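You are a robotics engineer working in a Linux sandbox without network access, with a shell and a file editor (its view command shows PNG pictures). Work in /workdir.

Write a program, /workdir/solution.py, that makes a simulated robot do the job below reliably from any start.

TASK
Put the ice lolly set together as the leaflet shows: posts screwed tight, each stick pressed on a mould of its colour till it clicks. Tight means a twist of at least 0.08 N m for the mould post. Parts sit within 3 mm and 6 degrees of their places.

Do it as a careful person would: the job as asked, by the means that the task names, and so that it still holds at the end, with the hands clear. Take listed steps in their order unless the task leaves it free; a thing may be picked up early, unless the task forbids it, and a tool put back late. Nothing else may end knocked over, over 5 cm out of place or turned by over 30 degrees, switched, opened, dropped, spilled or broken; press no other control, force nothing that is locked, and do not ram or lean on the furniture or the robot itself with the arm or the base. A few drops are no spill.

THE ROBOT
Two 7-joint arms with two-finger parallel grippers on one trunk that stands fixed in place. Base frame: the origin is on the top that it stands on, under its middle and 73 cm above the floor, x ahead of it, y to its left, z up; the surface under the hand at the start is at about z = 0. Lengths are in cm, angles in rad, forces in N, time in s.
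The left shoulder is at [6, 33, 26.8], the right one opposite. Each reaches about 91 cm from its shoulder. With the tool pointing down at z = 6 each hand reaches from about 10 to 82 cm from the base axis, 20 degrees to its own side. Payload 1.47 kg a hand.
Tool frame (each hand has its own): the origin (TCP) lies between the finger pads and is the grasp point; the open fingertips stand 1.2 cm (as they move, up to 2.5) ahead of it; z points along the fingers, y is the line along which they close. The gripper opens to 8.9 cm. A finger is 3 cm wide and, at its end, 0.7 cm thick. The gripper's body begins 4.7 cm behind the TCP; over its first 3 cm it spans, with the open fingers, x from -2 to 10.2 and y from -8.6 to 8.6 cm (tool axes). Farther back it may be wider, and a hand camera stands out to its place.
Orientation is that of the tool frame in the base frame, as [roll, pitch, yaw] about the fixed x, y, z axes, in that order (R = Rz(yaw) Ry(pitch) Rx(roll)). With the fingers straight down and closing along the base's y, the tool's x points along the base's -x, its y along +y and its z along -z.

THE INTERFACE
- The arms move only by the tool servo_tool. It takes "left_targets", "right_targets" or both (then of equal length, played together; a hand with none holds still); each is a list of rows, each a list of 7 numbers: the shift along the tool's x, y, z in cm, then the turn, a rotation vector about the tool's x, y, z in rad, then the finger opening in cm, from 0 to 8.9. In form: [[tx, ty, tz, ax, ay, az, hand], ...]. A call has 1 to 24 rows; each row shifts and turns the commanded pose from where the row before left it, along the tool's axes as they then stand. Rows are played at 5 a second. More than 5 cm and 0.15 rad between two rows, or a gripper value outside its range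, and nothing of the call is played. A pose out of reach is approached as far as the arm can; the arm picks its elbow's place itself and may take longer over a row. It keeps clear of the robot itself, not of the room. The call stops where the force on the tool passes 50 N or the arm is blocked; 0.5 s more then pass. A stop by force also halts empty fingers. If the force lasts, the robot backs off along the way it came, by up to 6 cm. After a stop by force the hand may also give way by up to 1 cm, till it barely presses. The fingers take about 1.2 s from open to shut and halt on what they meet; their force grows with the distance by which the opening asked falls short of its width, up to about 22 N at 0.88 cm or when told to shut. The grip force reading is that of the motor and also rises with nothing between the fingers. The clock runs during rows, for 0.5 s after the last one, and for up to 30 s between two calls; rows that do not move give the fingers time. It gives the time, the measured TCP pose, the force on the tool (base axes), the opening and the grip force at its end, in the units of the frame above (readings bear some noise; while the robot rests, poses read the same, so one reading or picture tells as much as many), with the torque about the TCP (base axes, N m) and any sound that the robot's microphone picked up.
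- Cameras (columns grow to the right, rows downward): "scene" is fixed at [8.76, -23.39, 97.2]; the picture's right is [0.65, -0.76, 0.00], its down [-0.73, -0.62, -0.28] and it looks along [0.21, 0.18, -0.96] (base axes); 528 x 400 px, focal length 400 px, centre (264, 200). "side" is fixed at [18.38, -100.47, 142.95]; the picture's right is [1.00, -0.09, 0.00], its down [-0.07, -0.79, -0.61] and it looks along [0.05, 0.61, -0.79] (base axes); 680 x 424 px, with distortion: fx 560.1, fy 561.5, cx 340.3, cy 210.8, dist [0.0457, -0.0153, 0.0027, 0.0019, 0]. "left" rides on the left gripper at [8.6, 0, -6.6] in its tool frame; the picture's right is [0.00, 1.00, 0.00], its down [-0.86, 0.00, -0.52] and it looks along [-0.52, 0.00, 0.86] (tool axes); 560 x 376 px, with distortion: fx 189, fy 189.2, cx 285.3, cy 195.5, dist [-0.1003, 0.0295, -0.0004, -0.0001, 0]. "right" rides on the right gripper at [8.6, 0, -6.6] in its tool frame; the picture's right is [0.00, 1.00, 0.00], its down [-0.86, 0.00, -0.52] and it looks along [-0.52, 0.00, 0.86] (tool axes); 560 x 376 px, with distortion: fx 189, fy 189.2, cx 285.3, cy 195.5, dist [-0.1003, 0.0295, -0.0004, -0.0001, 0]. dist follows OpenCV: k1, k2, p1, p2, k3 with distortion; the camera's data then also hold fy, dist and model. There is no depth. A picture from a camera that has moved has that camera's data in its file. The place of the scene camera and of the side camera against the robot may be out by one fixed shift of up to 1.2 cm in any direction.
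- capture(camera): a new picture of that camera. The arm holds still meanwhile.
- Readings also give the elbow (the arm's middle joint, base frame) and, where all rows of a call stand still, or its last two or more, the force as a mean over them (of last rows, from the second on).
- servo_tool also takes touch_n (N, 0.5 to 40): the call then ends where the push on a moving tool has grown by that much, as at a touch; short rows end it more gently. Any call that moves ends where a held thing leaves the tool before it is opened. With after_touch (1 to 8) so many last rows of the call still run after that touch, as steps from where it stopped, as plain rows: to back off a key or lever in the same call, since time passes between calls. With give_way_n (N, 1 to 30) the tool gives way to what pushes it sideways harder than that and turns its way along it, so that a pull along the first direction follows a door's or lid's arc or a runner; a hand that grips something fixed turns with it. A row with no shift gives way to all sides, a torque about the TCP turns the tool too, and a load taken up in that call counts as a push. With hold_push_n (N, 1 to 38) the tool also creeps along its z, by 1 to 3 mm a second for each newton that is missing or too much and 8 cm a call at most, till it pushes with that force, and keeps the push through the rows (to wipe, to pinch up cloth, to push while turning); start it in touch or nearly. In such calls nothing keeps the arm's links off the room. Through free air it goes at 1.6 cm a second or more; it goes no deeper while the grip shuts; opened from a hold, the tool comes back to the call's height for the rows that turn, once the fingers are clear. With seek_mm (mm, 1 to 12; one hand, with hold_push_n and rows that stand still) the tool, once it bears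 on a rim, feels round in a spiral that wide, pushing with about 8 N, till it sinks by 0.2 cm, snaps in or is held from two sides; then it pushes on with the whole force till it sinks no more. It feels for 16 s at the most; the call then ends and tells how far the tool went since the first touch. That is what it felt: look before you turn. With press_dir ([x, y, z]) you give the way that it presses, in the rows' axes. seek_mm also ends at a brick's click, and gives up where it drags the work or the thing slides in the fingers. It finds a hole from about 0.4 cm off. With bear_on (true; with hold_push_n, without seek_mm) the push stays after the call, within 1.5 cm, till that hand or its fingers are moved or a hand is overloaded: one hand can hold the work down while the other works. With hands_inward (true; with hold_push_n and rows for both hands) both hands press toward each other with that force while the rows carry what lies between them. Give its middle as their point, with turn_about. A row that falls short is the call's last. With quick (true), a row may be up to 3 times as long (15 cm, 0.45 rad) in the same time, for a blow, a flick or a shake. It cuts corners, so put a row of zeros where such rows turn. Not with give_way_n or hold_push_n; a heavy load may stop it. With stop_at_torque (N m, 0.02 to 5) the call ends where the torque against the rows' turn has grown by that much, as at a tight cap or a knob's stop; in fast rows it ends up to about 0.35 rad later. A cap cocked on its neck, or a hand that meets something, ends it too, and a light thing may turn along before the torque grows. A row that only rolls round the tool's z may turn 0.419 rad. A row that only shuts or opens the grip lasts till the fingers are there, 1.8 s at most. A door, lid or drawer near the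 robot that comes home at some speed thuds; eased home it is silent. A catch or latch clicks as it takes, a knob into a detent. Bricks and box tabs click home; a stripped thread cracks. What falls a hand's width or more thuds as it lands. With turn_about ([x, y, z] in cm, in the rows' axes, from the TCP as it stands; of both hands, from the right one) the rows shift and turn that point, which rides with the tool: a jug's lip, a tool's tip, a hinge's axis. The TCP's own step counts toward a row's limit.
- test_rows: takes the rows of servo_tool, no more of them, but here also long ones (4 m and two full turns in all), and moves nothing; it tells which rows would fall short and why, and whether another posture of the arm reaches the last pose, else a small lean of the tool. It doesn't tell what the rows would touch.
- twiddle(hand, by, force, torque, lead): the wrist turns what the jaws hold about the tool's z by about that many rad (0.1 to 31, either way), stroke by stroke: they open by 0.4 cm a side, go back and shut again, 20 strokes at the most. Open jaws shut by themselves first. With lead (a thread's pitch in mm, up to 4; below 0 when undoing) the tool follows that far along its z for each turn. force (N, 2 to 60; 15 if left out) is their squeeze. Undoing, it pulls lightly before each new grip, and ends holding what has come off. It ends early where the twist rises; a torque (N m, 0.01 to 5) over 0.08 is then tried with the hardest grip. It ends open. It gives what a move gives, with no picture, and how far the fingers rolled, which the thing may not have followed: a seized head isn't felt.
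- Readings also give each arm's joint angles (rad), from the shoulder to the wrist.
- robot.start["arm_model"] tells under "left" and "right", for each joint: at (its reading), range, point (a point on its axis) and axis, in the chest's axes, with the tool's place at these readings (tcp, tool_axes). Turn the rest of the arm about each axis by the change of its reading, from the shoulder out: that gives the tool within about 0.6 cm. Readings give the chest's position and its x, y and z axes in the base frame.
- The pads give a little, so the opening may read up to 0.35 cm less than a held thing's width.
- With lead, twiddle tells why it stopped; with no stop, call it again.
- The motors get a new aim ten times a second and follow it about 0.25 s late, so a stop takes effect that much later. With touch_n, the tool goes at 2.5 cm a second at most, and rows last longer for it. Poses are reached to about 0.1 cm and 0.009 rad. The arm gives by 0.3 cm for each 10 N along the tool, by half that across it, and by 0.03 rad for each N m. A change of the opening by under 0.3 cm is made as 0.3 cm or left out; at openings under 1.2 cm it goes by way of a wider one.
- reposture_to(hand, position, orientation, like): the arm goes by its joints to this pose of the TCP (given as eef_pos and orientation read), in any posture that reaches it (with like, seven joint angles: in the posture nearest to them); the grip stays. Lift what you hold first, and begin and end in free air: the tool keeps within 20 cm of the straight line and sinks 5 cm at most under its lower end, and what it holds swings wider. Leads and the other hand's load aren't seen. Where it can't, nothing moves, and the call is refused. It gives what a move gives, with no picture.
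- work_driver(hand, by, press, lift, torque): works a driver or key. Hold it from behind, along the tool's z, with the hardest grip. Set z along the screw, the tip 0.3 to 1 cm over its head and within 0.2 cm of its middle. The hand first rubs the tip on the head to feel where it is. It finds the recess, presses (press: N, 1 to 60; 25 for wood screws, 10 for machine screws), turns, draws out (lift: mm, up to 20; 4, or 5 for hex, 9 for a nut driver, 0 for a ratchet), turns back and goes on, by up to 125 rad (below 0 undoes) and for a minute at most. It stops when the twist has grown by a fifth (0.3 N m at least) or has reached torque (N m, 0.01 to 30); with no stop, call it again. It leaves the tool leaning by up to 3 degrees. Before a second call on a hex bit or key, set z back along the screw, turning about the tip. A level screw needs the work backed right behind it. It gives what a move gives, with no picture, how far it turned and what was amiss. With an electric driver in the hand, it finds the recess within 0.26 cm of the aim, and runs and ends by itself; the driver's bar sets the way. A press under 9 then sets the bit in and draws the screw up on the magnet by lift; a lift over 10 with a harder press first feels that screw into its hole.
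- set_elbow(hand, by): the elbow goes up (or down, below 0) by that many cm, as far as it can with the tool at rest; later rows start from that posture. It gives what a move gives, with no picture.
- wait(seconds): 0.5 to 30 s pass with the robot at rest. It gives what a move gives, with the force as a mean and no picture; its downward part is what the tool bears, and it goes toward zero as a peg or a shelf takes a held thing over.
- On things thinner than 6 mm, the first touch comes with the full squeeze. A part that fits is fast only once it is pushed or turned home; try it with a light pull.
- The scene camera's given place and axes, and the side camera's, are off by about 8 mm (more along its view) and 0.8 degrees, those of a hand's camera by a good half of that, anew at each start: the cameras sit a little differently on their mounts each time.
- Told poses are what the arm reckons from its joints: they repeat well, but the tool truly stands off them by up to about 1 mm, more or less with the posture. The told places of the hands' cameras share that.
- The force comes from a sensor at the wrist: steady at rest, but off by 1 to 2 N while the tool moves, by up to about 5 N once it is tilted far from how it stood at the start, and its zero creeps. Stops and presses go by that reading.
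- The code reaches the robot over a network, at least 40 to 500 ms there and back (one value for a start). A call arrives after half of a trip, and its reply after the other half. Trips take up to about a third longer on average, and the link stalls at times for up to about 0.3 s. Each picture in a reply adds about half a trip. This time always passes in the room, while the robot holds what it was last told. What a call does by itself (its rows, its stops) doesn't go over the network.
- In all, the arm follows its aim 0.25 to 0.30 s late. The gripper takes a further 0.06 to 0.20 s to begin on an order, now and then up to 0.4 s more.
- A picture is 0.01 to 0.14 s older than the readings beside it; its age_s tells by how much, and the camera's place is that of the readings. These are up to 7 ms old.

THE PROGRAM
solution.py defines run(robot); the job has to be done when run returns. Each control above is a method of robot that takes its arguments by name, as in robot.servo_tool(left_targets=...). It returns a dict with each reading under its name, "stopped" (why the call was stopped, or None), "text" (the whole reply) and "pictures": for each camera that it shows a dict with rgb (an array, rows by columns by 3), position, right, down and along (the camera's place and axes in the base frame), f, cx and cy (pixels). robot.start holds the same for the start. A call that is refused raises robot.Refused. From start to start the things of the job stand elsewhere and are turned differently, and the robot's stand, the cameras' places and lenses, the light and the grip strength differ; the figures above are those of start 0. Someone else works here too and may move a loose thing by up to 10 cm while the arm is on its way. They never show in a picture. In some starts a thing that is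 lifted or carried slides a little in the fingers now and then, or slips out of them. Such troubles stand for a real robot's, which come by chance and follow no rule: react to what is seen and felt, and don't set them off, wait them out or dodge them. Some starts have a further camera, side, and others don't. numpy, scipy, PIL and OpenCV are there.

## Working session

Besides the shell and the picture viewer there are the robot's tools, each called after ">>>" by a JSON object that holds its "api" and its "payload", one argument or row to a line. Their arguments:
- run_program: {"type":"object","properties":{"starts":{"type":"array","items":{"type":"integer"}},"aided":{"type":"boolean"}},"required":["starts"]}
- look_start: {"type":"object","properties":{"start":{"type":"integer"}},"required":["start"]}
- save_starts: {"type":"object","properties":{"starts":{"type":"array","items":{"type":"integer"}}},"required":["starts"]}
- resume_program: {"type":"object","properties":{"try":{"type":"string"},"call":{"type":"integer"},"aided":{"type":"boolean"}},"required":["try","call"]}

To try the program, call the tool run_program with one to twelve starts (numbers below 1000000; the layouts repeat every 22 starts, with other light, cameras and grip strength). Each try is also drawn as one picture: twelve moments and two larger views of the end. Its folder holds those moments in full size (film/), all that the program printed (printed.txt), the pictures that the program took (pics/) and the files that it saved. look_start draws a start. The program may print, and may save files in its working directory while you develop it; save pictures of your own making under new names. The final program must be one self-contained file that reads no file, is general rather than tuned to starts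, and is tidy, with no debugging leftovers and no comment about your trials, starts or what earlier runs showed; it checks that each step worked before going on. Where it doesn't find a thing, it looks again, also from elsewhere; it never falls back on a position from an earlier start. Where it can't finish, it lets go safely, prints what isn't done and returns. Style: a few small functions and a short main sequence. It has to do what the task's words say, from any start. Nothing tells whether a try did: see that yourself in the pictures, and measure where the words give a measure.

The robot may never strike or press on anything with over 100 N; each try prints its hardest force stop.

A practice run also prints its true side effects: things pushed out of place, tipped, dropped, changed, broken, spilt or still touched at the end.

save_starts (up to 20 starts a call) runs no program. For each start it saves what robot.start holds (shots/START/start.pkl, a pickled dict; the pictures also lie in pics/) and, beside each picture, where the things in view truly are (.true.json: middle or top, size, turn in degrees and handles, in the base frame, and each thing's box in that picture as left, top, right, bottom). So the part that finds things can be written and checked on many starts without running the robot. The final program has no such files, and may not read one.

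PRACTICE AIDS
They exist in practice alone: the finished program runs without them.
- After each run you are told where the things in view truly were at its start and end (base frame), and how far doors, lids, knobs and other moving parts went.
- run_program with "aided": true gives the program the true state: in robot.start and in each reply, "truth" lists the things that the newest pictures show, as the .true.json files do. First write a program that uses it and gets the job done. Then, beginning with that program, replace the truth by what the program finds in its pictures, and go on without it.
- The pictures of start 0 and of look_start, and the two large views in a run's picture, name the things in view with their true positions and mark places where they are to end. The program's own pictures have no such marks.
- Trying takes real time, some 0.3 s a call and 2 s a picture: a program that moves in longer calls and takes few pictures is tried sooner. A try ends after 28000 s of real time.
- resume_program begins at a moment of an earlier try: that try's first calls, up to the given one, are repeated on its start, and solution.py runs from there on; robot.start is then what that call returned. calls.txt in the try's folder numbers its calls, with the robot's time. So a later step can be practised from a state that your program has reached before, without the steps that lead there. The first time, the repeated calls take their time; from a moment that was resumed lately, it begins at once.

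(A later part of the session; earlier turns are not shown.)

```bash
cd /workdir && ls -la . src dev runs && cat src/a_base.py
```

```text
.:
total 64
drwxr-xr-x  9 agent agent  4096 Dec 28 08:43 .
drwxr-xr-x 22 root  root   4096 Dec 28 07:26 ..
drwxr-xr-x  2 agent agent  4096 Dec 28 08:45 dev
drwxr-xr-x  2 agent agent  4096 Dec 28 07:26 pics
drwxr-xr-x 18 agent agent  4096 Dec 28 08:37 runs
drwxr-xr-x 24 agent agent  4096 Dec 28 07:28 shots
-rw-r--r--  1 agent agent 28549 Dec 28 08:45 solution.py
drwxr-xr-x  2 agent agent  4096 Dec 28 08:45 src
drwxr-xr-x  3 agent agent  4096 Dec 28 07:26 start0
drwxr-xr-x  2 agent agent  4096 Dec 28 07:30 v

dev:
total 116
drwxr-xr-x 2 agent agent 4096 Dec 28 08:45 .
drwxr-xr-x 9 agent agent 4096 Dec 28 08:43 ..
-rw-r--r-- 1 agent agent 1735 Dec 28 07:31 cam0.py
-rw-r--r-- 1 agent agent 1936 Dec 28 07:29 e1.py
-rw-r--r-- 1 agent agent  443 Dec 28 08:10 e10.py
-rw-r--r-- 1 agent agent 2834 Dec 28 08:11 e11.py
-rw-r--r-- 1 agent agent  842 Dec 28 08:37 e12.py
-rw-r--r-- 1 agent agent 1236 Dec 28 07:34 e2.py
-rw-r--r-- 1 agent agent 1026 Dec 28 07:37 e3.py
-rw-r--r-- 1 agent agent 2694 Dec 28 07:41 e4.py
-rw-r--r-- 1 agent agent 2242 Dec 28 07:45 e5.py
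-rw-r--r-- 1 agent agent 1242 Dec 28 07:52 e6.py
-rw-r--r-- 1 agent agent  459 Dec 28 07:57 e7.py
-rw-r--r-- 1 agent agent  639 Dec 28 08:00 e8.py
-rw-r--r-- 1 agent agent 1401 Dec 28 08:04 e9.py
-rw-r--r-- 1 agent agent 3223 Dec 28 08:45 fake.py
-rw-r--r-- 1 agent agent  707 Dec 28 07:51 kin0.py
-rw-r--r-- 1 agent agent 3390 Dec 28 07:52 lib0.py
-rw-r--r-- 1 agent agent  682 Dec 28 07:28 mont.py
-rw-r--r-- 1 agent agent  649 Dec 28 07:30 show.py
-rw-r--r-- 1 agent agent  575 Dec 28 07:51 showp.py
-rw-r--r-- 1 agent agent  377 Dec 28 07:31 t1.py
-rw-r--r-- 1 agent agent  641 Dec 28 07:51 t2.py
-rw-r--r-- 1 agent agent  307 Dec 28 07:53 t3.py
-rw-r--r-- 1 agent agent  319 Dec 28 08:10 t4.py
-rw-r--r-- 1 agent agent  368 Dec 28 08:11 t5.py
-rw-r--r-- 1 agent agent  356 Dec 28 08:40 t6.py
-rw-r--r-- 1 agent agent  422 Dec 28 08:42 t7.py
-rw-r--r-- 1 agent agent  770 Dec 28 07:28 tab.py

runs:
total 72
drwxr-xr-x 18 agent agent 4096 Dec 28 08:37 .
drwxr-xr-x  9 agent agent 4096 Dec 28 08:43 ..
drwxr-xr-x  4 agent agent 4096 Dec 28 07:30 003_start0
drwxr-xr-x  4 agent agent 4096 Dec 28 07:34 004_start0
drwxr-xr-x  4 agent agent 4096 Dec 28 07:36 005_start1
drwxr-xr-x  4 agent agent 4096 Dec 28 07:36 005_start2
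drwxr-xr-x  4 agent agent 4096 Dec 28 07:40 006_start2
drwxr-xr-x  4 agent agent 4096 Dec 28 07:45 007_start1
drwxr-xr-x  4 agent agent 4096 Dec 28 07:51 008_start1
drwxr-xr-x  4 agent agent 4096 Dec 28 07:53 009_start1
drwxr-xr-x  4 agent agent 4096 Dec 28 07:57 010_start1
drwxr-xr-x  4 agent agent 4096 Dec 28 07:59 011_start1
drwxr-xr-x  4 agent agent 4096 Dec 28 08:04 012_start1
drwxr-xr-x  4 agent agent 4096 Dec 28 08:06 013_start1
drwxr-xr-x  4 agent agent 4096 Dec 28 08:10 014_start2
drwxr-xr-x  4 agent agent 4096 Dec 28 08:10 015_start2
drwxr-xr-x  4 agent agent 4096 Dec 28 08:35 016_start1
drwxr-xr-x  4 agent agent 4096 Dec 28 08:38 017_start0

src:
total 40
drwxr-xr-x 2 agent agent  4096 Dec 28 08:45 .
drwxr-xr-x 9 agent agent  4096 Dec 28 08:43 ..
-rw-r--r-- 1 agent agent 10036 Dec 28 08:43 a_base.py
-rw-r--r-- 1 agent agent  2504 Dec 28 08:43 c_plan.py
-rw-r--r-- 1 agent agent 16009 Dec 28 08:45 d_job0.py
"""Puts the ice lolly set together: posts, deck, moulds, sticks.

Lengths are in cm, angles in rad, forces in N. A pose is a 4 x 4 matrix in the robot's base frame.
A part's own frame has its origin under its middle, x along its length and z up.
"""
import itertools

import cv2
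import numpy as np
from numpy.linalg import inv, norm
from scipy.spatial.transform import Rotation

# ------------------------------------------------------------------------------------ the set

# Each part is a few convex pieces, each piece a stack of rounded rectangles:
# (height, half length, half width, corner radius).
SHAPES = {
    'base': [[(0, 11.6, 5.8, 1.0), (1.0, 11.6, 5.8, 1.0)]],
    'post': [[(0, .95, .95, .95), (6.2, .95, .95, .95)], [(6.2, .48, .48, .48), (7.4, .4, .4, .4)]],
    'deck': [[(0, 11.4, 5.5, .05), (.4, 11.4, 5.5, .05)]],
    'mould': [[(0, 1.55, .7, .65), (6.0, 2.0, 1.1, .95)], [(6.0, 2.4, 1.35, 1.15), (6.35, 2.4, 1.35, 1.15)],
              [(6.35, 2.2, 1.15, 1.0), (8.4, 2.25, 1.17, 1.0)]],
    'stick': [[(0, .57, .15, .05), (5.0, .57, .15, .05)], [(5.6, 2.5, 1.4, 1.2), (6.0, 2.5, 1.4, 1.2)],
              [(6.0, .8, .4, .15), (10.2, .8, .4, .15)]],
}
# How a part is gripped: how far down it the fingertips reach, its width across and its width along.
GRIPS = {'post': (4.0, 1.9, 1.9), 'deck': (-1.0, 2.9, None), 'mould': (6.55, 2.3, 4.5), 'stick': (6.35, .8, 1.6)}
STUD_X, STUD_TOP, BOSS_TOP, DECK_SEAT = 9.9, 1.9, 0.8, 7.0      # on the base
MOULD_SEAT, STICK_SEAT = -5.6, 2.8                              # in the deck, in the mould
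THREAD_PITCH = 0.2
# The leaflet's view from above, with x pointing to the robot's left.
SLOTS = [(colour, x, y) for colour, x in (('orange', 5.6), ('yellow', 0), ('purple', -5.6)) for y in (2.6, -2.6)]

# ------------------------------------------------------------------------------------ geometry

UP = np.array([0., 0., 1.])
DOWNWARD = np.diag([1., -1., -1., 1.])


class Trouble(Exception):
    """A step did not work."""


def pose(position=(0, 0, 0), turn=(0, 0, 0)):
    matrix = np.eye(4)
    matrix[:3, :3] = cv2.Rodrigues(np.array(turn, float))[0]
    matrix[:3, 3] = position
    return matrix


def upright(position, yaw):
    return pose(position, (0, 0, yaw))


def tool_pose(position, heading, lean=(0, 0, 0)):
    """Fingers down, the camera to the side of heading, the whole then tipped by lean."""
    return pose(position, lean) @ upright((0, 0, 0), heading) @ DOWNWARD


def raised(matrix, height):
    return pose((0, 0, height)) @ matrix


def apply(matrix, points):
    return np.asarray(points) @ matrix[:3, :3].T + matrix[:3, 3]


def yaw_of(matrix):
    return np.arctan2(matrix[1, 0], matrix[0, 0])


def wrap(angle):
    return (angle + np.pi) % (2 * np.pi) - np.pi


def ring(height, half_length, half_width, radius, per_corner=5):
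    angles = np.concatenate([np.linspace(0, np.pi / 2, per_corner) + k * np.pi / 2 for k in range(4)])
    corners = np.repeat([[1, 1], [-1, 1], [-1, -1], [1, -1]], per_corner, axis=0)
    flat = corners * [half_length - radius, half_width - radius] + radius * np.c_[np.cos(angles), np.sin(angles)]
    return np.c_[flat, np.full(len(flat), height)]


PIECES = {kind: [np.vstack([ring(*r) for r in piece]) for piece in shape] for kind, shape in SHAPES.items()}


class Part:
    def __init__(self, kind, where, colour=None):
        self.kind, self.pose, self.colour, self.placed = kind, where, colour, False

    def __str__(self):
        return f'{self.colour} {self.kind}' if self.colour else self.kind

    @property
    def position(self):
        return self.pose[:3, 3]

    @property
    def stands(self):
        return self.pose[2, 2] > 0.9

    def points(self):
        return apply(self.pose, np.vstack(PIECES[self.kind]))

    def boxes(self):
        spans = [(piece.min(0), piece.max(0)) for piece in PIECES[self.kind]]
        return [(self.pose @ pose((low + high) / 2), (high - low) / 2, 0) for low, high in spans]


# ------------------------------------------------------------------------------------ the arms

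WRIST = 24.7        # from the wrist's axis to the TCP


def tip_reach(opening):
    """How far the fingertips stand ahead of the TCP; they swing forward as they close."""
    return np.sqrt(5.5 ** 2 - (opening / 2 - 0.9) ** 2) - 3.0


def hand_balls(opening):
    """The gripper as balls (x, y, z, radius) in the tool frame; the bulky parts have some room to spare."""
    tip, gap = tip_reach(opening), opening / 2
    finger = [(x, gap + .35, tip - .35, .35) for x in (-1.15, 0, 1.15)]
    finger += [(x, gap + .65, tip - back, .7) for x in (-.8, .8) for back in (1.6, 3, 4.2)]
    finger += [(0, gap + 1.8, tip - 5.6, 1.3), (0, 4.8 + opening / 3, -4.2 - opening / 4, 1.4),
               (0, 2.7, -5.8, 3.1), (0, 2, -9.5, 3.7), (-4.2, 1, -8.9, 2.3), (-4.2, 1, -10.2, 2.3)]
    middle = [(0, 0, -back, 5.0) for back in (14, 19, 25)] + [(8.9, 0, -7.2, 2.7), (5.5, 0, -10, 1.4)]
    return np.vstack([finger, np.array(finger) * [1, -1, 1, 1], middle])


class Arm:
    """One arm. It keeps count of the commanded pose, aim, since all rows are steps from that."""

    def __init__(self, robot, side):
        self.robot, self.side, self.sign = robot, side, 1 if side == 'left' else -1
        self.shoulder = np.array([6, 33 * self.sign, 26.8])
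        self.camera_fix = np.eye(4)
        self.read(robot.start)
        self.aim, self.opening = self.pose, min(self.width, 8.9)

    def read(self, reply):
        def value(name):
            return reply[f'{self.side}_{name}']
        self.pose = pose(value('eef_pos'), Rotation.from_euler('xyz', value('orientation')).as_rotvec())
        self.width, self.joints = value('grip_width'), value('joint angles')
        self.push, self.twist = value('wrist_force')[2], value('moment')[2]
        self.stopped, self.text = reply['stopped'], reply['text']

    def polar(self, where):
        """Radius, azimuth and height about the shoulder, the wrist's roll and the tool's lean."""
        axis = np.cross(where[:3, 2], UP)
        lean = axis * np.arctan2(norm(axis), -where[2, 2]) / max(norm(axis), 1e-9)
        x, y, _ = where[:3, 3] - self.shoulder
        wrist = where[:3, 3] - WRIST * where[:3, 2] - self.shoulder
        azimuth, plane = np.arctan2(y, x), np.arctan2(wrist[1], wrist[0])
        roll = wrap(yaw_of(pose(turn=-lean) @ where) - plane) + wrap(plane - azimuth)
        return np.array([np.hypot(x, y), azimuth, where[2, 3], roll, lean[0], lean[1]])

    def from_polar(self, radius, azimuth, height, roll=0, lean_x=0, lean_y=0):
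        x, y = self.shoulder[:2] + radius * np.array([np.cos(azimuth), np.sin(azimuth)])
        return tool_pose((x, y, height), azimuth + roll, (lean_x, lean_y, 0))

    def route(self, stops, pace=4.0):
        """Poses a row apart: round the shoulder, the wrist turning the way that its last joint allows."""
        here, poses = self.polar(self.aim), []
        here[3] += 2 * np.pi * np.round((self.sign * self.joints[6] - here[3]) / (2 * np.pi))
        for stop in stops:
            step = self.polar(stop) - here
            length = norm([step[0], step[1] * max(here[0], here[0] + step[0]), step[2]])
            count = int(max(length / pace, (abs(step[1] + step[3]) + norm(step[4:])) / 0.14)) + 1
            poses += [self.from_polar(*(here + step * (k + 1) / count)) for k in range(count)] + [stop]
            here = here + step
        return poses

    def rows(self, poses):
        steps = [inv(a) @ b for a, b in zip([self.aim] + poses, poses)]
        return [[*map(float, step[:3, 3]), *map(float, Rotation.from_matrix(step[:3, :3]).as_rotvec()),
                 float(self.opening)] for step in steps]

    def can_follow(self, stops):
        poses = self.route(stops)
        rows = self.rows(poses[::-(len(poses) // 24 + 1)][::-1])
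        return 'fall short' not in self.robot.test_rows(**{self.side + '_targets': rows})['text']

    def play(self, poses, **options):
        """Runs through the poses and tells whether the stop that the options ask for came."""
        for first in range(0, len(poses), 24):
            chunk = poses[first:first + 24]
            self.read(self.robot.servo_tool(**{self.side + '_targets': self.rows(chunk)}, **options))
            self.aim = chunk[-1]
            if self.stopped or 'out of reach' in self.text:
                self.aim = self.pose
                if options and any(word in self.text for word in ('was asked', 'amount asked', 'it sank')):
                    return True
                raise Trouble(f'the {self.side} arm was halted: {self.stopped or "out of reach"}')
        return False

    def move(self, *stops, pace=4.0):
        self.play(self.route(stops, pace))
        miss = self.pose[:3, 3] - self.aim[:3, 3]
        if norm(miss) > 0.6:
            self.aim = self.pose
            raise Trouble(f'the {self.side} arm fell short by {norm(miss):.1f} cm')
        self.aim = pose(0.3 * miss) @ self.aim

    def lower(self, depth, touch):
        """Goes straight down by depth, and tells whether a push of touch newtons ended it sooner."""
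        count = int(depth / 0.5) + 1
        return self.play([raised(self.aim, -depth * (k + 1) / count) for k in range(count)], touch_n=touch)

    def grip(self, opening):
        self.opening = opening
        self.play([self.aim])

    def settle(self, where):
        """Goes by the joints to this pose, in an ordinary elbow-up posture."""
        _, azimuth, _, roll, _, _ = self.polar(where)
        like = [-self.sign * azimuth, -0.3, 0, 2.0, 0, 1.3, self.sign * roll]
        self.read(self.robot.reposture_to(
            hand=self.side, position=where[:3, 3].tolist(), like=[float(q) for q in like],
            orientation=Rotation.from_matrix(where[:3, :3]).as_euler('xyz').tolist()))
        self.aim = self.pose

    def balls(self, where=None, opening=None):
        balls = hand_balls(self.opening if opening is None else opening)
        return np.c_[apply(self.aim if where is None else where, balls[:, :3]), balls[:, 3]]
```

```bash
cd /workdir && cat src/c_plan.py && cat src/d_job0.py
```

```text
# ------------------------------------------------------------------------------------ planning

FIXTURES = [(pose((0, 0, -50)), (300, 300, 50), 0),                                   # the table
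            (pose((1, 0, 5.2)), (8.2, 3.5, 5.2), 0), (pose((-1, 0, 20)), (3, 3, 20), 0)]    # the trunk
PITCHES = np.radians([0, 10, -10, 20, -20, 32, -32, 45, -45, 58, -58])


class Room:
    """Boxes (pose, half sizes, rounding) that a hand has to keep clear of."""

    def __init__(self, boxes):
        frames = np.array([inv(box[0]) for box in boxes])
        self.turns, self.shifts = frames[:, :3, :3].transpose(0, 2, 1), frames[:, None, :3, 3]
        self.halves = np.array([box[1] for box in boxes])[:, None]
        self.rounding = np.array([box[2] for box in boxes])[:, None]

    def gap(self, balls):
        outside = np.maximum(np.abs(balls[:, :3] @ self.turns + self.shifts) - self.halves, 0)
        return (norm(outside, axis=2) - self.rounding - balls[:, 3]).min()


def grasps(part):
    """Tool poses that would grip the part, each with the width between the pads and a cost."""
    lowest, across, along = GRIPS[part.kind]
    floor = part.points()[:, 2].min() if not part.stands else 0
    turns = np.arange(12 if part.kind == 'post' else 4)
    for turn, pitch in itertools.product(turns, PITCHES[:1] if part.kind == 'deck' else PITCHES):
        width = along if turn % 2 else across
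        if width is None:
            continue
        height, tip = lowest + 1.5 * (np.cos(pitch) + abs(np.sin(pitch))), tip_reach(width)
        tool = part.pose @ tool_pose((0, 0, height), 2 * np.pi * turn / len(turns))
        tool = tool @ pose(turn=(0, pitch, 0)) @ pose((0, 0, 1.5 - tip))
        if tool[2, 2] < -0.5 and abs(tool[2, 1]) < 0.3:
            corner = apply(tool, [(x, y, tip) for x in (-1.5, 1.5) for y in (-width / 2, width / 2)])[:, 2].min()
            yield raised(tool, max(0, floor + 0.15 - corner)), width, 2 * abs(pitch) + 0.5 * (width != across)


def strain(arm, tool, opening, room):
    """The cost of a tool pose: small where there is room and the joints are far from their ends."""
    wrist = tool[:3, 3] - WRIST * tool[:3, 2] - arm.shoulder
    stretch = norm(wrist + 6 * UP)
    if tool[2, 2] > -0.5 or stretch > 70.5 or norm(wrist[:2]) < 14:
        return np.inf
    gap = room.gap(arm.balls(tool, opening))
    if gap < 0.05:
        return np.inf
    return 2 * max(0, 0.4 - gap) + 0.3 * max(0, stretch - 65) + 3 * max(0, abs(arm.polar(tool)[3]) - 2.4)

import pickle
NAMES={'base':'mould base','deck':'mould deck','post':'mould post','mould':'lolly mould','stick':'lolly stick'}
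HALF={'base':.95,'deck':.2,'post':3.7,'mould':4.2,'stick':5.1}
COUNT=[0]
def log(*a):
    print(*[np.round(x,2).tolist() if isinstance(x,(np.ndarray,float)) else x for x in a])

class Job:
    def __init__(self, robot):
        self.robot = robot
        self.arms = self.left, self.right = Arm(robot, 'left'), Arm(robot, 'right')
        self.parts, self.furniture, self.steadying = [], [], False

    def other(self, arm):
        return self.right if arm is self.left else self.left

    def all(self, kind):
        return [part for part in self.parts if part.kind == kind]

    def room(self, arm, without=None, own_column=True):
        other = self.other(arm)
        boxes = FIXTURES + self.furniture + [box for p in self.parts if p is not without for box in p.boxes()]
        boxes.append((pose(other.shoulder * [1, 1, .5]), (0, 0, 16), 4.8))
        if own_column:
            boxes.append((pose(arm.shoulder * [1, 1, .5]), (0, 0, 16), 8))
        if self.steadying and arm is self.right:
            boxes += [(pose(ball[:3]), (0, 0, 0), ball[3] - 0.3) for ball in other.balls()]
        return Room(boxes)

    def travel(self, arm, goal, load=None):
        room, tried = self.room(arm, load, own_column=False), []
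        cargo = np.zeros((0, 3)) if load is None else apply(arm.held, np.vstack(PIECES[load.kind]))
        for height in np.arange(min(arm.aim[2, 3], goal[2, 3]), 40, 1.5):
            ends = [raised(end, max(0, height - end[2, 3])) for end in (arm.aim, goal)]
            way = arm.route(ends, 2.5)[len(arm.route(ends[:1], 2.5)) - 1:]
            gap = min(room.gap(np.vstack([arm.balls(p), np.c_[apply(p, cargo), np.zeros(len(cargo))]])) for p in way)
            tried.append((min(gap, 0.9) - 0.005 * height, ends))
            if gap > 0.9:
                break
        ends = max(tried, key=lambda t: t[0])[1] if tried else []
        stops = [arm.aim] + ends + [goal]
        arm.move(*[b for a, b in zip(stops, stops[1:]) if not np.allclose(a, b)] or [goal])

    def park(self, arm):
        spot = arm.from_polar(38, 0.95 * arm.sign, 36, np.clip(arm.polar(arm.aim)[3], -1.6, 1.6))
        if norm(spot[:3, 3] - arm.aim[:3, 3]) > 5:
            self.travel(arm, spot)

    def make_way(self, arm):
        if not self.steadying:
            self.park(self.other(arm))
        self.busy = arm

    def plan(self, part, targets, arms):
        options = []
        for arm in arms:
            room = self.room(arm, part)
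            for pick, width, cost in grasps(part):
                cost += strain(arm, pick, width + 1.4, room) + 0.3 * (arm is not self.busy)
                if cost == np.inf or (part.kind == 'post' and pick[2, 2] > -0.99):
                    continue
                for support, seat in targets:
                    place = support.pose @ seat @ inv(part.pose) @ pick
                    total = cost + strain(arm, place, width + 1.0, room) + 0.1 * abs(arm.polar(place)[3] - arm.polar(pick)[3])
                    if part.kind == 'post':
                        total += 0.5 * max(0, 18.5 - arm.polar(place)[0]) + 0.01 * arm.polar(pick)[0]
                    if total < np.inf:
                        options.append((total, arm, pick, width, place, support, seat))
        for total, arm, pick, width, place, support, seat in sorted(options, key=lambda o: o[0])[:12]:
            arm.opening = width + 1.4
            if arm.can_follow([raised(pick, 7), pick, raised(pick, 8), raised(place, 7), place]):
                log('plan', str(part), arm.side, 'cost', total, 'width', width, arm.polar(pick), arm.polar(place), len(options))
                return arm, pick, width, support, seat
            log('   rejected', arm.side, total, width, arm.polar(pick), arm.polar(place))
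        raise Trouble(f'no hand can take the {part} to its place')

    def look(self, arm, tag, part=None):
        r = dict(self.robot.capture(camera=arm.side))
        r.update(tool=arm.pose, width=arm.width, side=arm.side, tag=tag, parts=[(p.kind, p.colour, p.pose, p.placed) for p in self.parts],
                 index=None if part is None else self.parts.index(part))
        pickle.dump(r, open(f'{COUNT[0]:03d}_{tag}.pkl', 'wb')); COUNT[0] += 1
        return r

    def true(self, r, kind, where):
        mid = apply(where, (0, 0, HALF[kind]))
        ts = [t for t in r['truth'] if t['name'] == NAMES[kind]]
        if not ts:
            log('   not in view', kind); return where, 0
        t = min(ts, key=lambda t: norm(mid - t['centre']))
        yaw = yaw_of(where)
        if kind != 'post':
            yaw += wrap(2 * (np.radians(t['yaw']) - yaw)) / 2
        new = upright(np.array(t['centre']) - HALF[kind] * UP, yaw)
        if norm(new[:3, 3] - where[:3, 3]) > 0.25 or t['tilt'] > 1 or abs(wrap(yaw - yaw_of(where))) > 0.035:
            log('   DIFF', r['tag'], kind, 'by', new[:3, 3] - where[:3, 3], 'yaw', np.degrees(wrap(yaw - yaw_of(where))), 'tilt', t['tilt'])
        return new, t['tilt']

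    def refresh(self, r):
        base, deck = self.all('base')[0], self.all('deck')[0]
        old = base.pose
        base.pose = self.true(r, 'base', old)[0]
        base.pose[2, 3] = 0
        for p in self.parts:
            if p.placed and p is not base:
                p.pose = base.pose @ inv(old) @ p.pose

    def survey(self):
        for arm in self.arms:
            arm.move(raised(arm.aim, 37 - arm.aim[2, 3]))
        seen = {}
        self.left.move(self.left.from_polar(36, 0.5, 38, self.left.polar(self.left.aim)[3]))
        for arm, ys in ((self.left, (22, 2)), (self.right, (-22, -48))):
            arm.settle(tool_pose((33, ys[0], 38), 0))
            for y in ys:
                arm.move(tool_pose((33, y, 38), 0))
                r = self.look(arm, 'survey')
                pic = r['pictures'][arm.side]
                for t in r['truth']:
                    b = t.get('box')
                    if b and 0 < b[0] and b[2] < 560 and 0 < b[1] and b[3] < 376:
                        patch = pic['rgb'][b[1]:b[3], b[0]:b[2]].reshape(-1, 3).astype(float)
                        seen.setdefault((t['name'], tuple(t['centre'])), t)
            self.park(arm)
        for (name, centre), t in seen.items():
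            kind = [k for k in NAMES if NAMES[k] == name]
            if kind:
                self.parts.append(Part(kind[0], upright(np.array(centre) - HALF[kind[0]] * UP, np.radians(t['yaw'] % 180))))
        log([str(p) for p in self.parts])
        for kind, top, order in (('mould', 3.0, 'oyp yop'), ('stick', 5.8, 'poy ypo')):
            group = self.all(kind)
            rack = upright(np.mean([p.position for p in group], 0) * [1, 1, 0], yaw_of(group[0].pose))
            self.furniture.append((raised(rack, top / 2), (8, 8.3, top / 2), 0))
            for p in group:
                x, y, _ = apply(inv(rack), p.position)
                c = (order[4:] if x > 0 else order[:3])[1 - int(round(y / 6))]
                p.colour = {'o': 'orange', 'y': 'yellow', 'p': 'purple'}[c] if kind == 'stick' else {'o': 'orange', 'y': 'yellow', 'p': 'purple'}[('yop' if x > 0 else 'opy')[1 - int(round(y / 6))]]
        deck = self.all('deck')[0]
        self.furniture.append((pose(deck.position * [1, 1, 0] + [7.5, 0, 0], (0, 0.66, 0)) @ pose((5, 0, 17)), (5, 24, 17), 0))
        self.furniture.append((deck.pose @ pose((0, 0, -1.2)), (8, 4.5, 0.8), 0))
        for arm in self.arms:
            self.make_way(arm)
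            _, azimuth, *_ = arm.polar(deck.pose @ DOWNWARD)
            for roll, side, height in ((-1.6, 0, 15), (0, 4, 17), (1.6, 0, 15), (0.4, -6, 13)):
                heading = azimuth + roll
                spot = deck.position + upright((0, 0, 0), heading)[:3, :3] @ [-3, side, height]
                c = arm.polar(tool_pose(spot, heading)); over = max(0, c[0] - 66); c[0] -= over
                self.travel(arm, arm.from_polar(*c))
                self.look(arm, 'calib', deck)

    def fetch(self, part, targets, arms=None):
        for _ in range(3):
            arm, pick, width, support, seat = self.plan(part, targets, arms or self.arms)
            self.make_way(arm)
            self.travel(arm, raised(pick, 8))
            before = part.pose
            r = self.look(arm, 'pre_' + part.kind, part)
            part.pose, tilt = self.true(r, part.kind, before)
            if tilt > 10: raise Trouble('lies')
            if norm(part.position - before[:3, 3]) < 1:
                break
        pick = part.pose @ inv(before) @ pick
        arm.move(raised(pick, 4))
        if arm.lower(4, 5):
            raise Trouble(f'the fingers met something on the way to the {part}')
        arm.grip(0)
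        log('   gripped', arm.width, arm.push, arm.pose[:3, 3] - pick[:3, 3])
        if abs(arm.width - width) > 0.4:
            raise Trouble(f'the {part} is not in the fingers')
        arm.held = inv(arm.pose) @ part.pose
        arm.held[1, 3] = 0
        return arm, support, seat

    def line_up(self, arm, part, support, seat, height):
        if part.kind == 'deck':
            arm.move(raised(arm.aim, 9)); self.refresh(self.look(arm, 'lifted_deck', part))
        self.travel(arm, raised(support.pose @ seat @ inv(arm.held), height + 1), part)
        r = self.look(arm, 'over_' + part.kind, part)
        self.refresh(r)
        now, tilt = self.true(r, part.kind, arm.pose @ arm.held)
        log('   in hand', arm.width, 'shift', (inv(arm.pose) @ now)[:3, 3] - arm.held[:3, 3], 'tilt', tilt)
        if tilt < 3:
            arm.held = inv(arm.pose) @ now
        arm.move(raised(support.pose @ seat @ inv(arm.held), height))

    def above(self, arm, support, seat):
        return (inv(support.pose @ seat) @ arm.pose @ arm.held)[2, 3]

    def let_go(self, arm, part, support, seat):
        arm.play([arm.pose])
        arm.grip(min(8.9, arm.width + 1.1))
        part.pose, part.placed = support.pose @ seat, True
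        arm.move(raised(arm.aim, 7))
        r = self.look(arm, 'done_' + part.kind, part)
        self.refresh(r); self.true(r, part.kind, part.pose)

    def screw(self, arm, post):
        room, turned = self.room(arm, post), 0
        r, az, z, roll, _, _ = arm.polar(arm.aim)
        span = 0.6
        while span < 1.95 and all(strain(arm, arm.from_polar(r, az, z, s * (span + 0.2)), 3, room) < 9 for s in (1, -1)):
            span += 0.2
        log('   span', span, 'r', r)
        def roll_to(end, step, sink=0, **options):
            start = arm.polar(arm.aim)
            count = int(abs(end - start[3]) / step) + 1
            return arm.play([arm.from_polar(*(start + np.array([0, 0, -sink, end - start[3], 0, 0]) * (k + 1) / count)) for k in range(count)], **options)
        for stroke in range(24):
            start = arm.polar(arm.aim)[3]
            push = 0.35 if turned < 10 else 0.7
            arm.play([raised(arm.aim, -push)] * 2); f0, m0 = arm.push, arm.twist
            stop = roll_to(-span, 0.4 if turned < 10 else 0.14, (start + span) * THREAD_PITCH / 2 / np.pi, stop_at_torque=0.14)
            turned += start - arm.polar(arm.pose)[3]
            log('   stroke', turned, 'f', f0, arm.push, 'm', m0, arm.twist, arm.pose[:3, 3], stop)
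            arm.play([arm.pose])
            if stop:
                stops = getattr(post, 'stops', 0) + 1; post.stops = stops
                if stops >= 2: return
                if arm.polar(arm.aim)[3] > -span + 0.8: continue
            arm.grip(2.9)
            roll_to(span, 0.41, sink=arm.aim[2, 3] - z)
            arm.grip(0)
        raise Trouble('the post does not come tight')

    def fit_post(self, post, ends):
        base = self.all('base')[0]
        arm, base, seat = self.fetch(post, [(base, upright((end * STUD_X, 0, BOSS_TOP), k * np.pi / 3)) for end in ends for k in range(6)])
        self.line_up(arm, post, base, seat, 2.0)
        arm.lower(2.2, 3)
        log('   touch', self.above(arm, base, seat))
        if self.above(arm, base, seat) > 0.8:
            arm.play([arm.aim] * 4, hold_push_n=8, seek_mm=4); arm.aim = arm.pose
            log('   seek', self.above(arm, base, seat), arm.stopped)
        self.screw(arm, post)
        self.let_go(arm, post, base, seat)
        ends.remove(np.sign(seat[0, 3]))

    def lay(self, part, targets, entry):
        arm, support, seat = self.fetch(part, targets)
        self.line_up(arm, part, support, seat, entry + 0.8)
        felt = arm.lower(entry + 1.3, 4)
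        log('   seat', felt, self.above(arm, support, seat))
        if self.above(arm, support, seat) > 0.4:
            raise Trouble('does not seat')
        self.let_go(arm, part, support, seat)
        return seat

    def steady(self):
        arm, deck = self.left, self.all('deck')[0]
        self.make_way(arm)
        hold = deck.pose @ tool_pose((10.15, 0, 2.32), 0, (0, 0.9, 0))
        arm.opening = 8.9
        ok = arm.can_follow([raised(hold, 8), hold])
        log('steady', ok, arm.polar(hold), arm.joints)
        self.travel(arm, raised(hold, 8))
        arm.move(raised(hold, 1.2))
        felt = arm.lower(2, 3)
        arm.play([raised(arm.aim, -0.3)] * 2)
        log('   held', felt, arm.pose[2, 3] - hold[2, 3], arm.push, arm.joints)
        self.steadying = True
        self.look(arm, 'steady')

    def press(self, stick, moulds):
        arm, mould, seat = self.fetch(stick, [(m, upright((0, 0, STICK_SEAT), k * np.pi)) for m in moulds for k in range(2)], [self.right])
        self.line_up(arm, stick, mould, seat, 6.4)
        if arm.lower(2.6, 4):
            raise Trouble('blade does not enter')
        arm.lower(4.1, 22)
        while 'heard' not in arm.text and arm.push < 24 and self.above(arm, mould, seat) > -1:
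            arm.play([raised(arm.aim, -0.2)] * 2)
        log('   pressed', arm.push, self.above(arm, mould, seat), [l for l in arm.text.split('\n') if 'heard' in l], arm.joints)
        self.let_go(arm, stick, mould, seat)
        mould.capped = True

    def mishap(self, part, why):
        log('TROUBLE', str(part), why)
        arm = self.busy
        log(arm.text)
        self.robot.wait(seconds=2)
        arm.move(raised(arm.aim, 8))
        self.look(arm, 'mishap', part)
        if arm.width > 0.3 and arm.opening == 0:
            raise Trouble('still holding')
        arm.opening = 8.9
        c = arm.polar(arm.aim)
        self.travel(arm, arm.from_polar(np.clip(c[0], 25, 60), c[1], 30, 0))
        r = self.look(arm, 'search', part)
        log([(t['name'], t['centre'], t['yaw'], t['tilt']) for t in r['truth'] if t['tilt'] > 3])
        if part.kind in ('post', 'deck'):
            raise Trouble('stop')


def run(robot):
    job = Job(robot)
    job.busy = None
    job.survey()
    def nearest_first(kind):
        return sorted(job.all(kind), key=lambda p: min(norm((p.position - arm.shoulder)[:2]) for arm in job.arms))
    def attempt(part, step, *args):
        log('t', job.busy.text.split('\n')[0], str(part))
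        try:
            return step(part, *args)
        except Trouble as why:
            job.mishap(part, why)
    base, deck = job.all('base')[0], job.all('deck')[0]
    ends = [1, -1]
    for post in sorted(job.all('post'), key=lambda p: -p.position[1]):
        attempt(post, job.fit_post, ends)
    attempt(deck, job.lay, [(base, pose((0, 0, DECK_SEAT)))], 1.2)
    slots = list(SLOTS)
    for mould in nearest_first('mould'):
        seat = attempt(mould, job.lay, [(deck, upright((x, y, MOULD_SEAT), k * np.pi)) for c, x, y in slots if c == mould.colour for k in range(2)], 6.0)
        if seat is not None:
            slots.remove((mould.colour, seat[0, 3], seat[1, 3]))
    job.steady()
    for stick in nearest_first('stick'):
        moulds = [m for m in job.all('mould') if m.placed and m.colour == stick.colour and not hasattr(m, 'capped')]
        if moulds:
            attempt(stick, job.press, moulds)
    job.left.move(raised(job.left.aim, 8)); job.steadying = False
    job.park(job.left)
```

```bash
cd /workdir && cat dev/fake.py dev/cam0.py dev/kin0.py dev/showp.py dev/tab.py
```

```text
"""kinematic stand-in for the robot, to catch coding errors offline"""
import pickle,json,glob,numpy as np,sys,os,runpy,time
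from scipy.spatial.transform import Rotation as Rot
class Fake:
    def __init__(s,n):
        s.start=pickle.load(open(f'/workdir/shots/{n}/start.pkl','rb'));s.r={k:v for k,v in s.start.items() if k!='pictures'};s.r['stopped']=None;s.r['text']='t: 0'
        T={}
        for f in glob.glob(f'/workdir/shots/{n}/pics/*.true.json'):
            for t in json.load(open(f))['things']:T[(t['name'],tuple(t['centre']))]=dict(t,box=[5,5,9,9])
        s.truth=list(T.values());s.t=0;s.calls=0;s.held={};s.n=0
    def q7(s,side):
        p=s.r[side+'_eef_pos'];R=Rot.from_euler('xyz',s.r[side+'_orientation']).as_matrix();sg=1 if side=='left' else -1
        w=np.array(p)-24.7*R[:,2];a=np.arctan2(R[1,0],R[0,0])-np.arctan2(w[1]-33*sg,w[0]-6)
        s.r[side+'_joint angles']=[0]*6+[sg*((a+np.pi)%(2*np.pi)-np.pi)]
    def servo_tool(s,**k):
        side='left' if 'left_targets' in k else 'right';rows=k[side+'_targets'];assert 1<=len(rows)<=24
        p=np.array(s.r[side+'_eef_pos'],float);R=Rot.from_euler('xyz',s.r[side+'_orientation']).as_matrix()
        for r in rows:
            assert np.linalg.norm(r[:3])<=5,r
            assert np.linalg.norm(r[3:6])<=(0.419 if np.linalg.norm(r[3:5])<1e-3 else 0.15),r
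            assert 0<=r[6]<=8.9
            p=p+R@r[:3];R=R@Rot.from_rotvec(r[3:6]).as_matrix()
        s.r[side+'_eef_pos']=list(p);s.r[side+'_orientation']=list(Rot.from_matrix(R).as_euler('xyz'));g=rows[-1][6]
        s.r['stopped']=None;s.r['text']='t: %.1f'%s.t
        if g==0:
            if side not in s.held:
                t=min(s.truth,key=lambda t:np.linalg.norm(np.array(t['centre'])-p-R[:,2]*3));a=np.radians(t['yaw']);al=abs(R[0,1]*np.cos(a)+R[1,1]*np.sin(a))>.7
                w={'mould post':(1.9,1.9),'mould deck':(2.8,2.8),'lolly mould':(2.26,4.5),'lolly stick':(.8,1.6),'mould base':(0,0)}[t['name']][int(al)]
                s.held[side]=(t,R.T@(t['centre']-p),w,R.T@[np.cos(a),np.sin(a),0])
            t,o,g,u=s.held[side];t['centre']=list(p+R@o);t['yaw']=np.degrees(np.arctan2((R@u)[1],(R@u)[0]))
            if t['name']=='lolly stick':s.r['text']+='\nheard: snap'
        else:s.held.pop(side,None)
        if 'stop_at_torque' in k:
            s.n+=1
            if s.n%6 in(5,0):s.r['stopped']='x';s.r['text']+='amount asked'
        s.r[side+'_grip_width']=g;s.t+=.7+.2*len(rows);s.calls+=1;s.q7(side)
        return dict(s.r)
    def reposture_to(s,hand,position,orientation,like):
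        s.r[hand+'_eef_pos']=position;s.r[hand+'_orientation']=orientation;s.q7(hand);return dict(s.r)
    def test_rows(s,**k):
        assert len(list(k.values())[0])<=24;return {'text':'ok'}
    def wait(s,seconds):return dict(s.r)
    def capture(s,camera):return {'pictures':{camera:{'rgb':np.zeros((10,10,3))}},'truth':[dict(t) for t in s.truth]}
os.makedirs('/tmp/fk',exist_ok=True);os.chdir('/tmp/fk')
for n in sys.argv[1:]:
    f=Fake(int(n));t=time.time();print('=====',n)
    try:runpy.run_path('/workdir/solution.py')['run'](f)
    except Exception as e:
        import traceback;traceback.print_exc()
    print('sim',f.t,'calls',f.calls,'cpu',time.time()-t)
import numpy as np, cv2, pickle
from scipy.spatial.transform import Rotation as Rot
from scipy.optimize import least_squares
class View:
    def __init__(s,pic,fix=np.zeros(6)):
        s.pic=pic;s.rgb=pic['rgb']
        R=np.array([pic['right'],pic['down'],pic['along']],float).T
        u,_,vt=np.linalg.svd(R);s.R0=u@vt;s.t0=np.array(pic['position'],float)
        s.f=np.array([pic['f'],pic.get('fy',pic['f'])]);s.c=np.array([pic['cx'],pic['cy']])
        s.dist=np.array(pic.get('dist',np.zeros(5)),float);s.setfix(fix)
    def setfix(s,fix):
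        s.R=s.R0@Rot.from_rotvec(fix[3:6]).as_matrix();s.t=s.t0+s.R0@fix[:3]
        s.ex=fix[6:] if len(fix)>6 else np.zeros(4)
    def project(s,P):
        q=(np.asarray(P)-s.t)@s.R;z=np.maximum(q[...,2],1e-3);x=q[...,0]/z;y=q[...,1]/z
        k1,k2,p1,p2,k3=s.dist;k1=k1+s.ex[3];r2=x*x+y*y;g=1+r2*(k1+r2*(k2+r2*k3))
        return np.stack([x*g+2*p1*x*y+p2*(r2+2*x*x),y*g+p1*(r2+2*y*y)+2*p2*x*y],-1)*s.f*(1+s.ex[0])+s.c+s.ex[1:3]
    def rectify(s,o,ex,ey,w,h,ppc):
        a,b=np.meshgrid((np.arange(int(w*ppc))+.5)/ppc-w/2,(np.arange(int(h*ppc))+.5)/ppc-h/2)
        uv=s.project(np.array(o)+a[...,None]*np.array(ex)+b[...,None]*np.array(ey)).astype(np.float32)
        return cv2.remap(s.rgb,uv[...,0],uv[...,1],cv2.INTER_CUBIC)
def load(f,fix=np.zeros(6)):
    r=pickle.load(open(f,'rb'));return View(list(r['pictures'].values())[0],fix)
def grid(im,ppc,step=1):
    im=(255*(im/255.)**0.7).astype(np.uint8);h,w=im.shape[:2];o=im.copy()
    for k in range(-40,41):
        x=int(round(w/2+k*step*ppc));y=int(round(h/2+k*step*ppc))
        c=(255,0,0) if k==0 else (255,255,0)
        cv2.line(o,(x,0),(x,h),c);cv2.line(o,(0,y),(w,y),c)
    return cv2.addWeighted(im,0.7,o,0.3,0)
import numpy as np,pickle
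from scipy.spatial.transform import Rotation as Rot
class Kin:
    def __init__(s,start,side):
        m=start['arm_model'][side];s.at=np.array(m['at']);s.range=np.array(m['range'])
        s.pt=np.array(m['point'])+[0,0,26.8];s.ax=np.array(m['axis']);s.ax/=np.linalg.norm(s.ax,axis=1)[:,None]
        s.tcp=np.array(m['tcp'])+[0,0,26.8];s.R0=np.array(m['tool_axes']).T
    def fk(s,q):
        R=np.eye(3);t=np.zeros(3);P=[];A=[]
        for i in range(7):
            P.append(R@s.pt[i]+t);A.append(R@s.ax[i])
            Ri=Rot.from_rotvec(s.ax[i]*(q[i]-s.at[i])).as_matrix()
            t=R@(s.pt[i]-Ri@s.pt[i])+t;R=R@Ri
        return R@s.tcp+t,R@s.R0,np.array(P),np.array(A)
import sys,numpy as np,cv2,pickle
from mont import mont
out,sc,cols=sys.argv[1],float(sys.argv[2]),int(sys.argv[3])
ims=[]
for f in sys.argv[4:]:
    crop=None
    if ':' in f:
        f,c=f.split(':');crop=[int(x) for x in c.split(',')]
    im=list(pickle.load(open(f,'rb'))['pictures'].values())[0]['rgb']
    if crop: im=im[crop[1]:crop[3],crop[0]:crop[2]]
    im=(255*(im/255.)**0.75).astype(np.uint8)
    im=cv2.resize(im,None,fx=sc,fy=sc,interpolation=cv2.INTER_CUBIC)
    cv2.putText(im,f.split('/')[-1],(3,12),0,0.4,(255,255,0))
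    ims.append(im)
mont(ims,cols,out)
import json,glob,pickle
for s in range(22):
    T={}
    for f in glob.glob(f'shots/{s}/pics/*.true.json'):
        for t in json.load(open(f))['things']:
            T[(t['name'],tuple(t['centre']))]=t
    st=pickle.load(open(f'shots/{s}/start.pkl','rb'))
    print('START',s,st['left_eef_pos'],st['right_eef_pos'],list(st['pictures']), st['pictures']['scene']['position'], st['chest position'])
    for n in ['mould base','mould deck','mould post','lolly mould','lolly stick']:
        L=[t for k,t in sorted(T.items()) if k[0]==n]
        if L: print('  ',n,L[0]['size'],L[0]['foot_top_z'],[ (t['centre'][0],t['centre'][1],t['yaw']) for t in L])
    print('   other',[k for k in T if k[0] not in ['mould base','mould deck','mould post','lolly mould','lolly stick']])
```

View /workdir/start0/pics/000_scene.png

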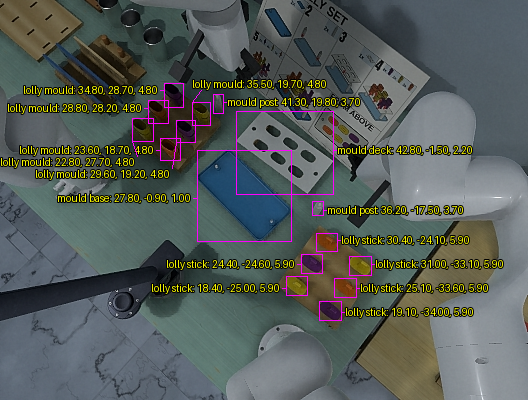

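```bash
cd /workdir && ls runs/003_start0 runs/007_start1 runs/008_start1 runs/009_start1 runs/011_start1 runs/016_start1 v | head -150; cat dev/mont.py
```

```text
runs/003_start0:
00_base.pkl
01_stud.pkl
02_deck.pkl
03_post.pkl
04_moulds.pkl
05_moulds2.pkl
06_moulds3.pkl
07_sticks.pkl
08_sticks2.pkl
09_sticks3.pkl
10_deckside.pkl
11_leaflet.pkl
12_scene.pkl
calls.txt
film
film.png
pics
printed.txt
solution.py

runs/007_start1:
00_over.pkl
01_done.pkl
02_over.pkl
03_done.pkl
04_deckpre.pkl
05_deckpre.pkl
06_deckheld.pkl
07_deckover.pkl
08_deckon.pkl
09_deckdone.pkl
calls.txt
film
film.png
pics
printed.txt
solution.py

runs/008_start1:
00_mpre.pkl
01_mheld.pkl
02_mover.pkl
03_mpre.pkl
04_mheld.pkl
05_mover.pkl
06_mpre.pkl
07_mheld.pkl
08_mover.pkl
09_after.pkl
10_spre.pkl
11_spre.pkl
12_sheld.pkl
13_sover.pkl
14_sover.pkl
15_son.pkl
16_sdone.pkl
calls.txt
film
film.png
pics
printed.txt
solution.py

runs/009_start1:
00_broad.pkl
01_thin.pkl
02_under.pkl
03_mbroad.pkl
04_mthin.pkl
calls.txt
film
film.png
pics
printed.txt
solution.py

runs/011_start1:
00_d.pkl
01_d.pkl
02_d.pkl
03_d.pkl
04_d.pkl
05_d.pkl
06_d.pkl
07_d.pkl
08_d.pkl
09_d.pkl
10_d.pkl
11_d.pkl
12_d.pkl
calls.txt
film
film.png
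pics
printed.txt
solution.py

runs/016_start1:
00_steady.pkl
01_over.pkl
02_in.pkl
03_over.pkl
04_in.pkl
05_over.pkl
06_in.pkl
07_over.pkl
08_in.pkl
09_over.pkl
10_in.pkl
11_over.pkl
12_in.pkl
13_end.pkl
calls.txt
film
film.png
pics
printed.txt
solution.py

v:
a.png
b.png
left_a.png
scene_a.png
scene_b.png
import pickle,sys,numpy as np
from PIL import Image
def mont(ims,cols,name):
    h=max(i.shape[0] for i in ims);w=max(i.shape[1] for i in ims)
    rows=(len(ims)+cols-1)//cols
    M=np.zeros((rows*h,cols*w,3),np.uint8)
    for k,i in enumerate(ims):
        M[k//cols*h:k//cols*h+i.shape[0],k%cols*w:k%cols*w+i.shape[1]]=i
    Image.fromarray(M).save(name)
if __name__=='__main__':
    S=[pickle.load(open(f'shots/{s}/start.pkl','rb')) for s in range(22)]
    mont([s['pictures']['scene']['rgb'] for s in S[:12]],4,'v/scene_a.png')
    mont([s['pictures']['scene']['rgb'] for s in S[12:]],4,'v/scene_b.png')
    mont([s['pictures']['left']['rgb'] for s in S[:12]],3,'v/left_a.png')
```

```bash
cd /workdir && python3 dev/showp.py v/a.png 1.4 2 runs/003_start0/00_base.pkl runs/003_start0/02_deck.pkl runs/003_start0/04_moulds.pkl runs/003_start0/07_sticks.pkl runs/003_start0/10_deckside.pkl runs/007_start1/06_deckheld.pkl
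```

```text
(no output)
```

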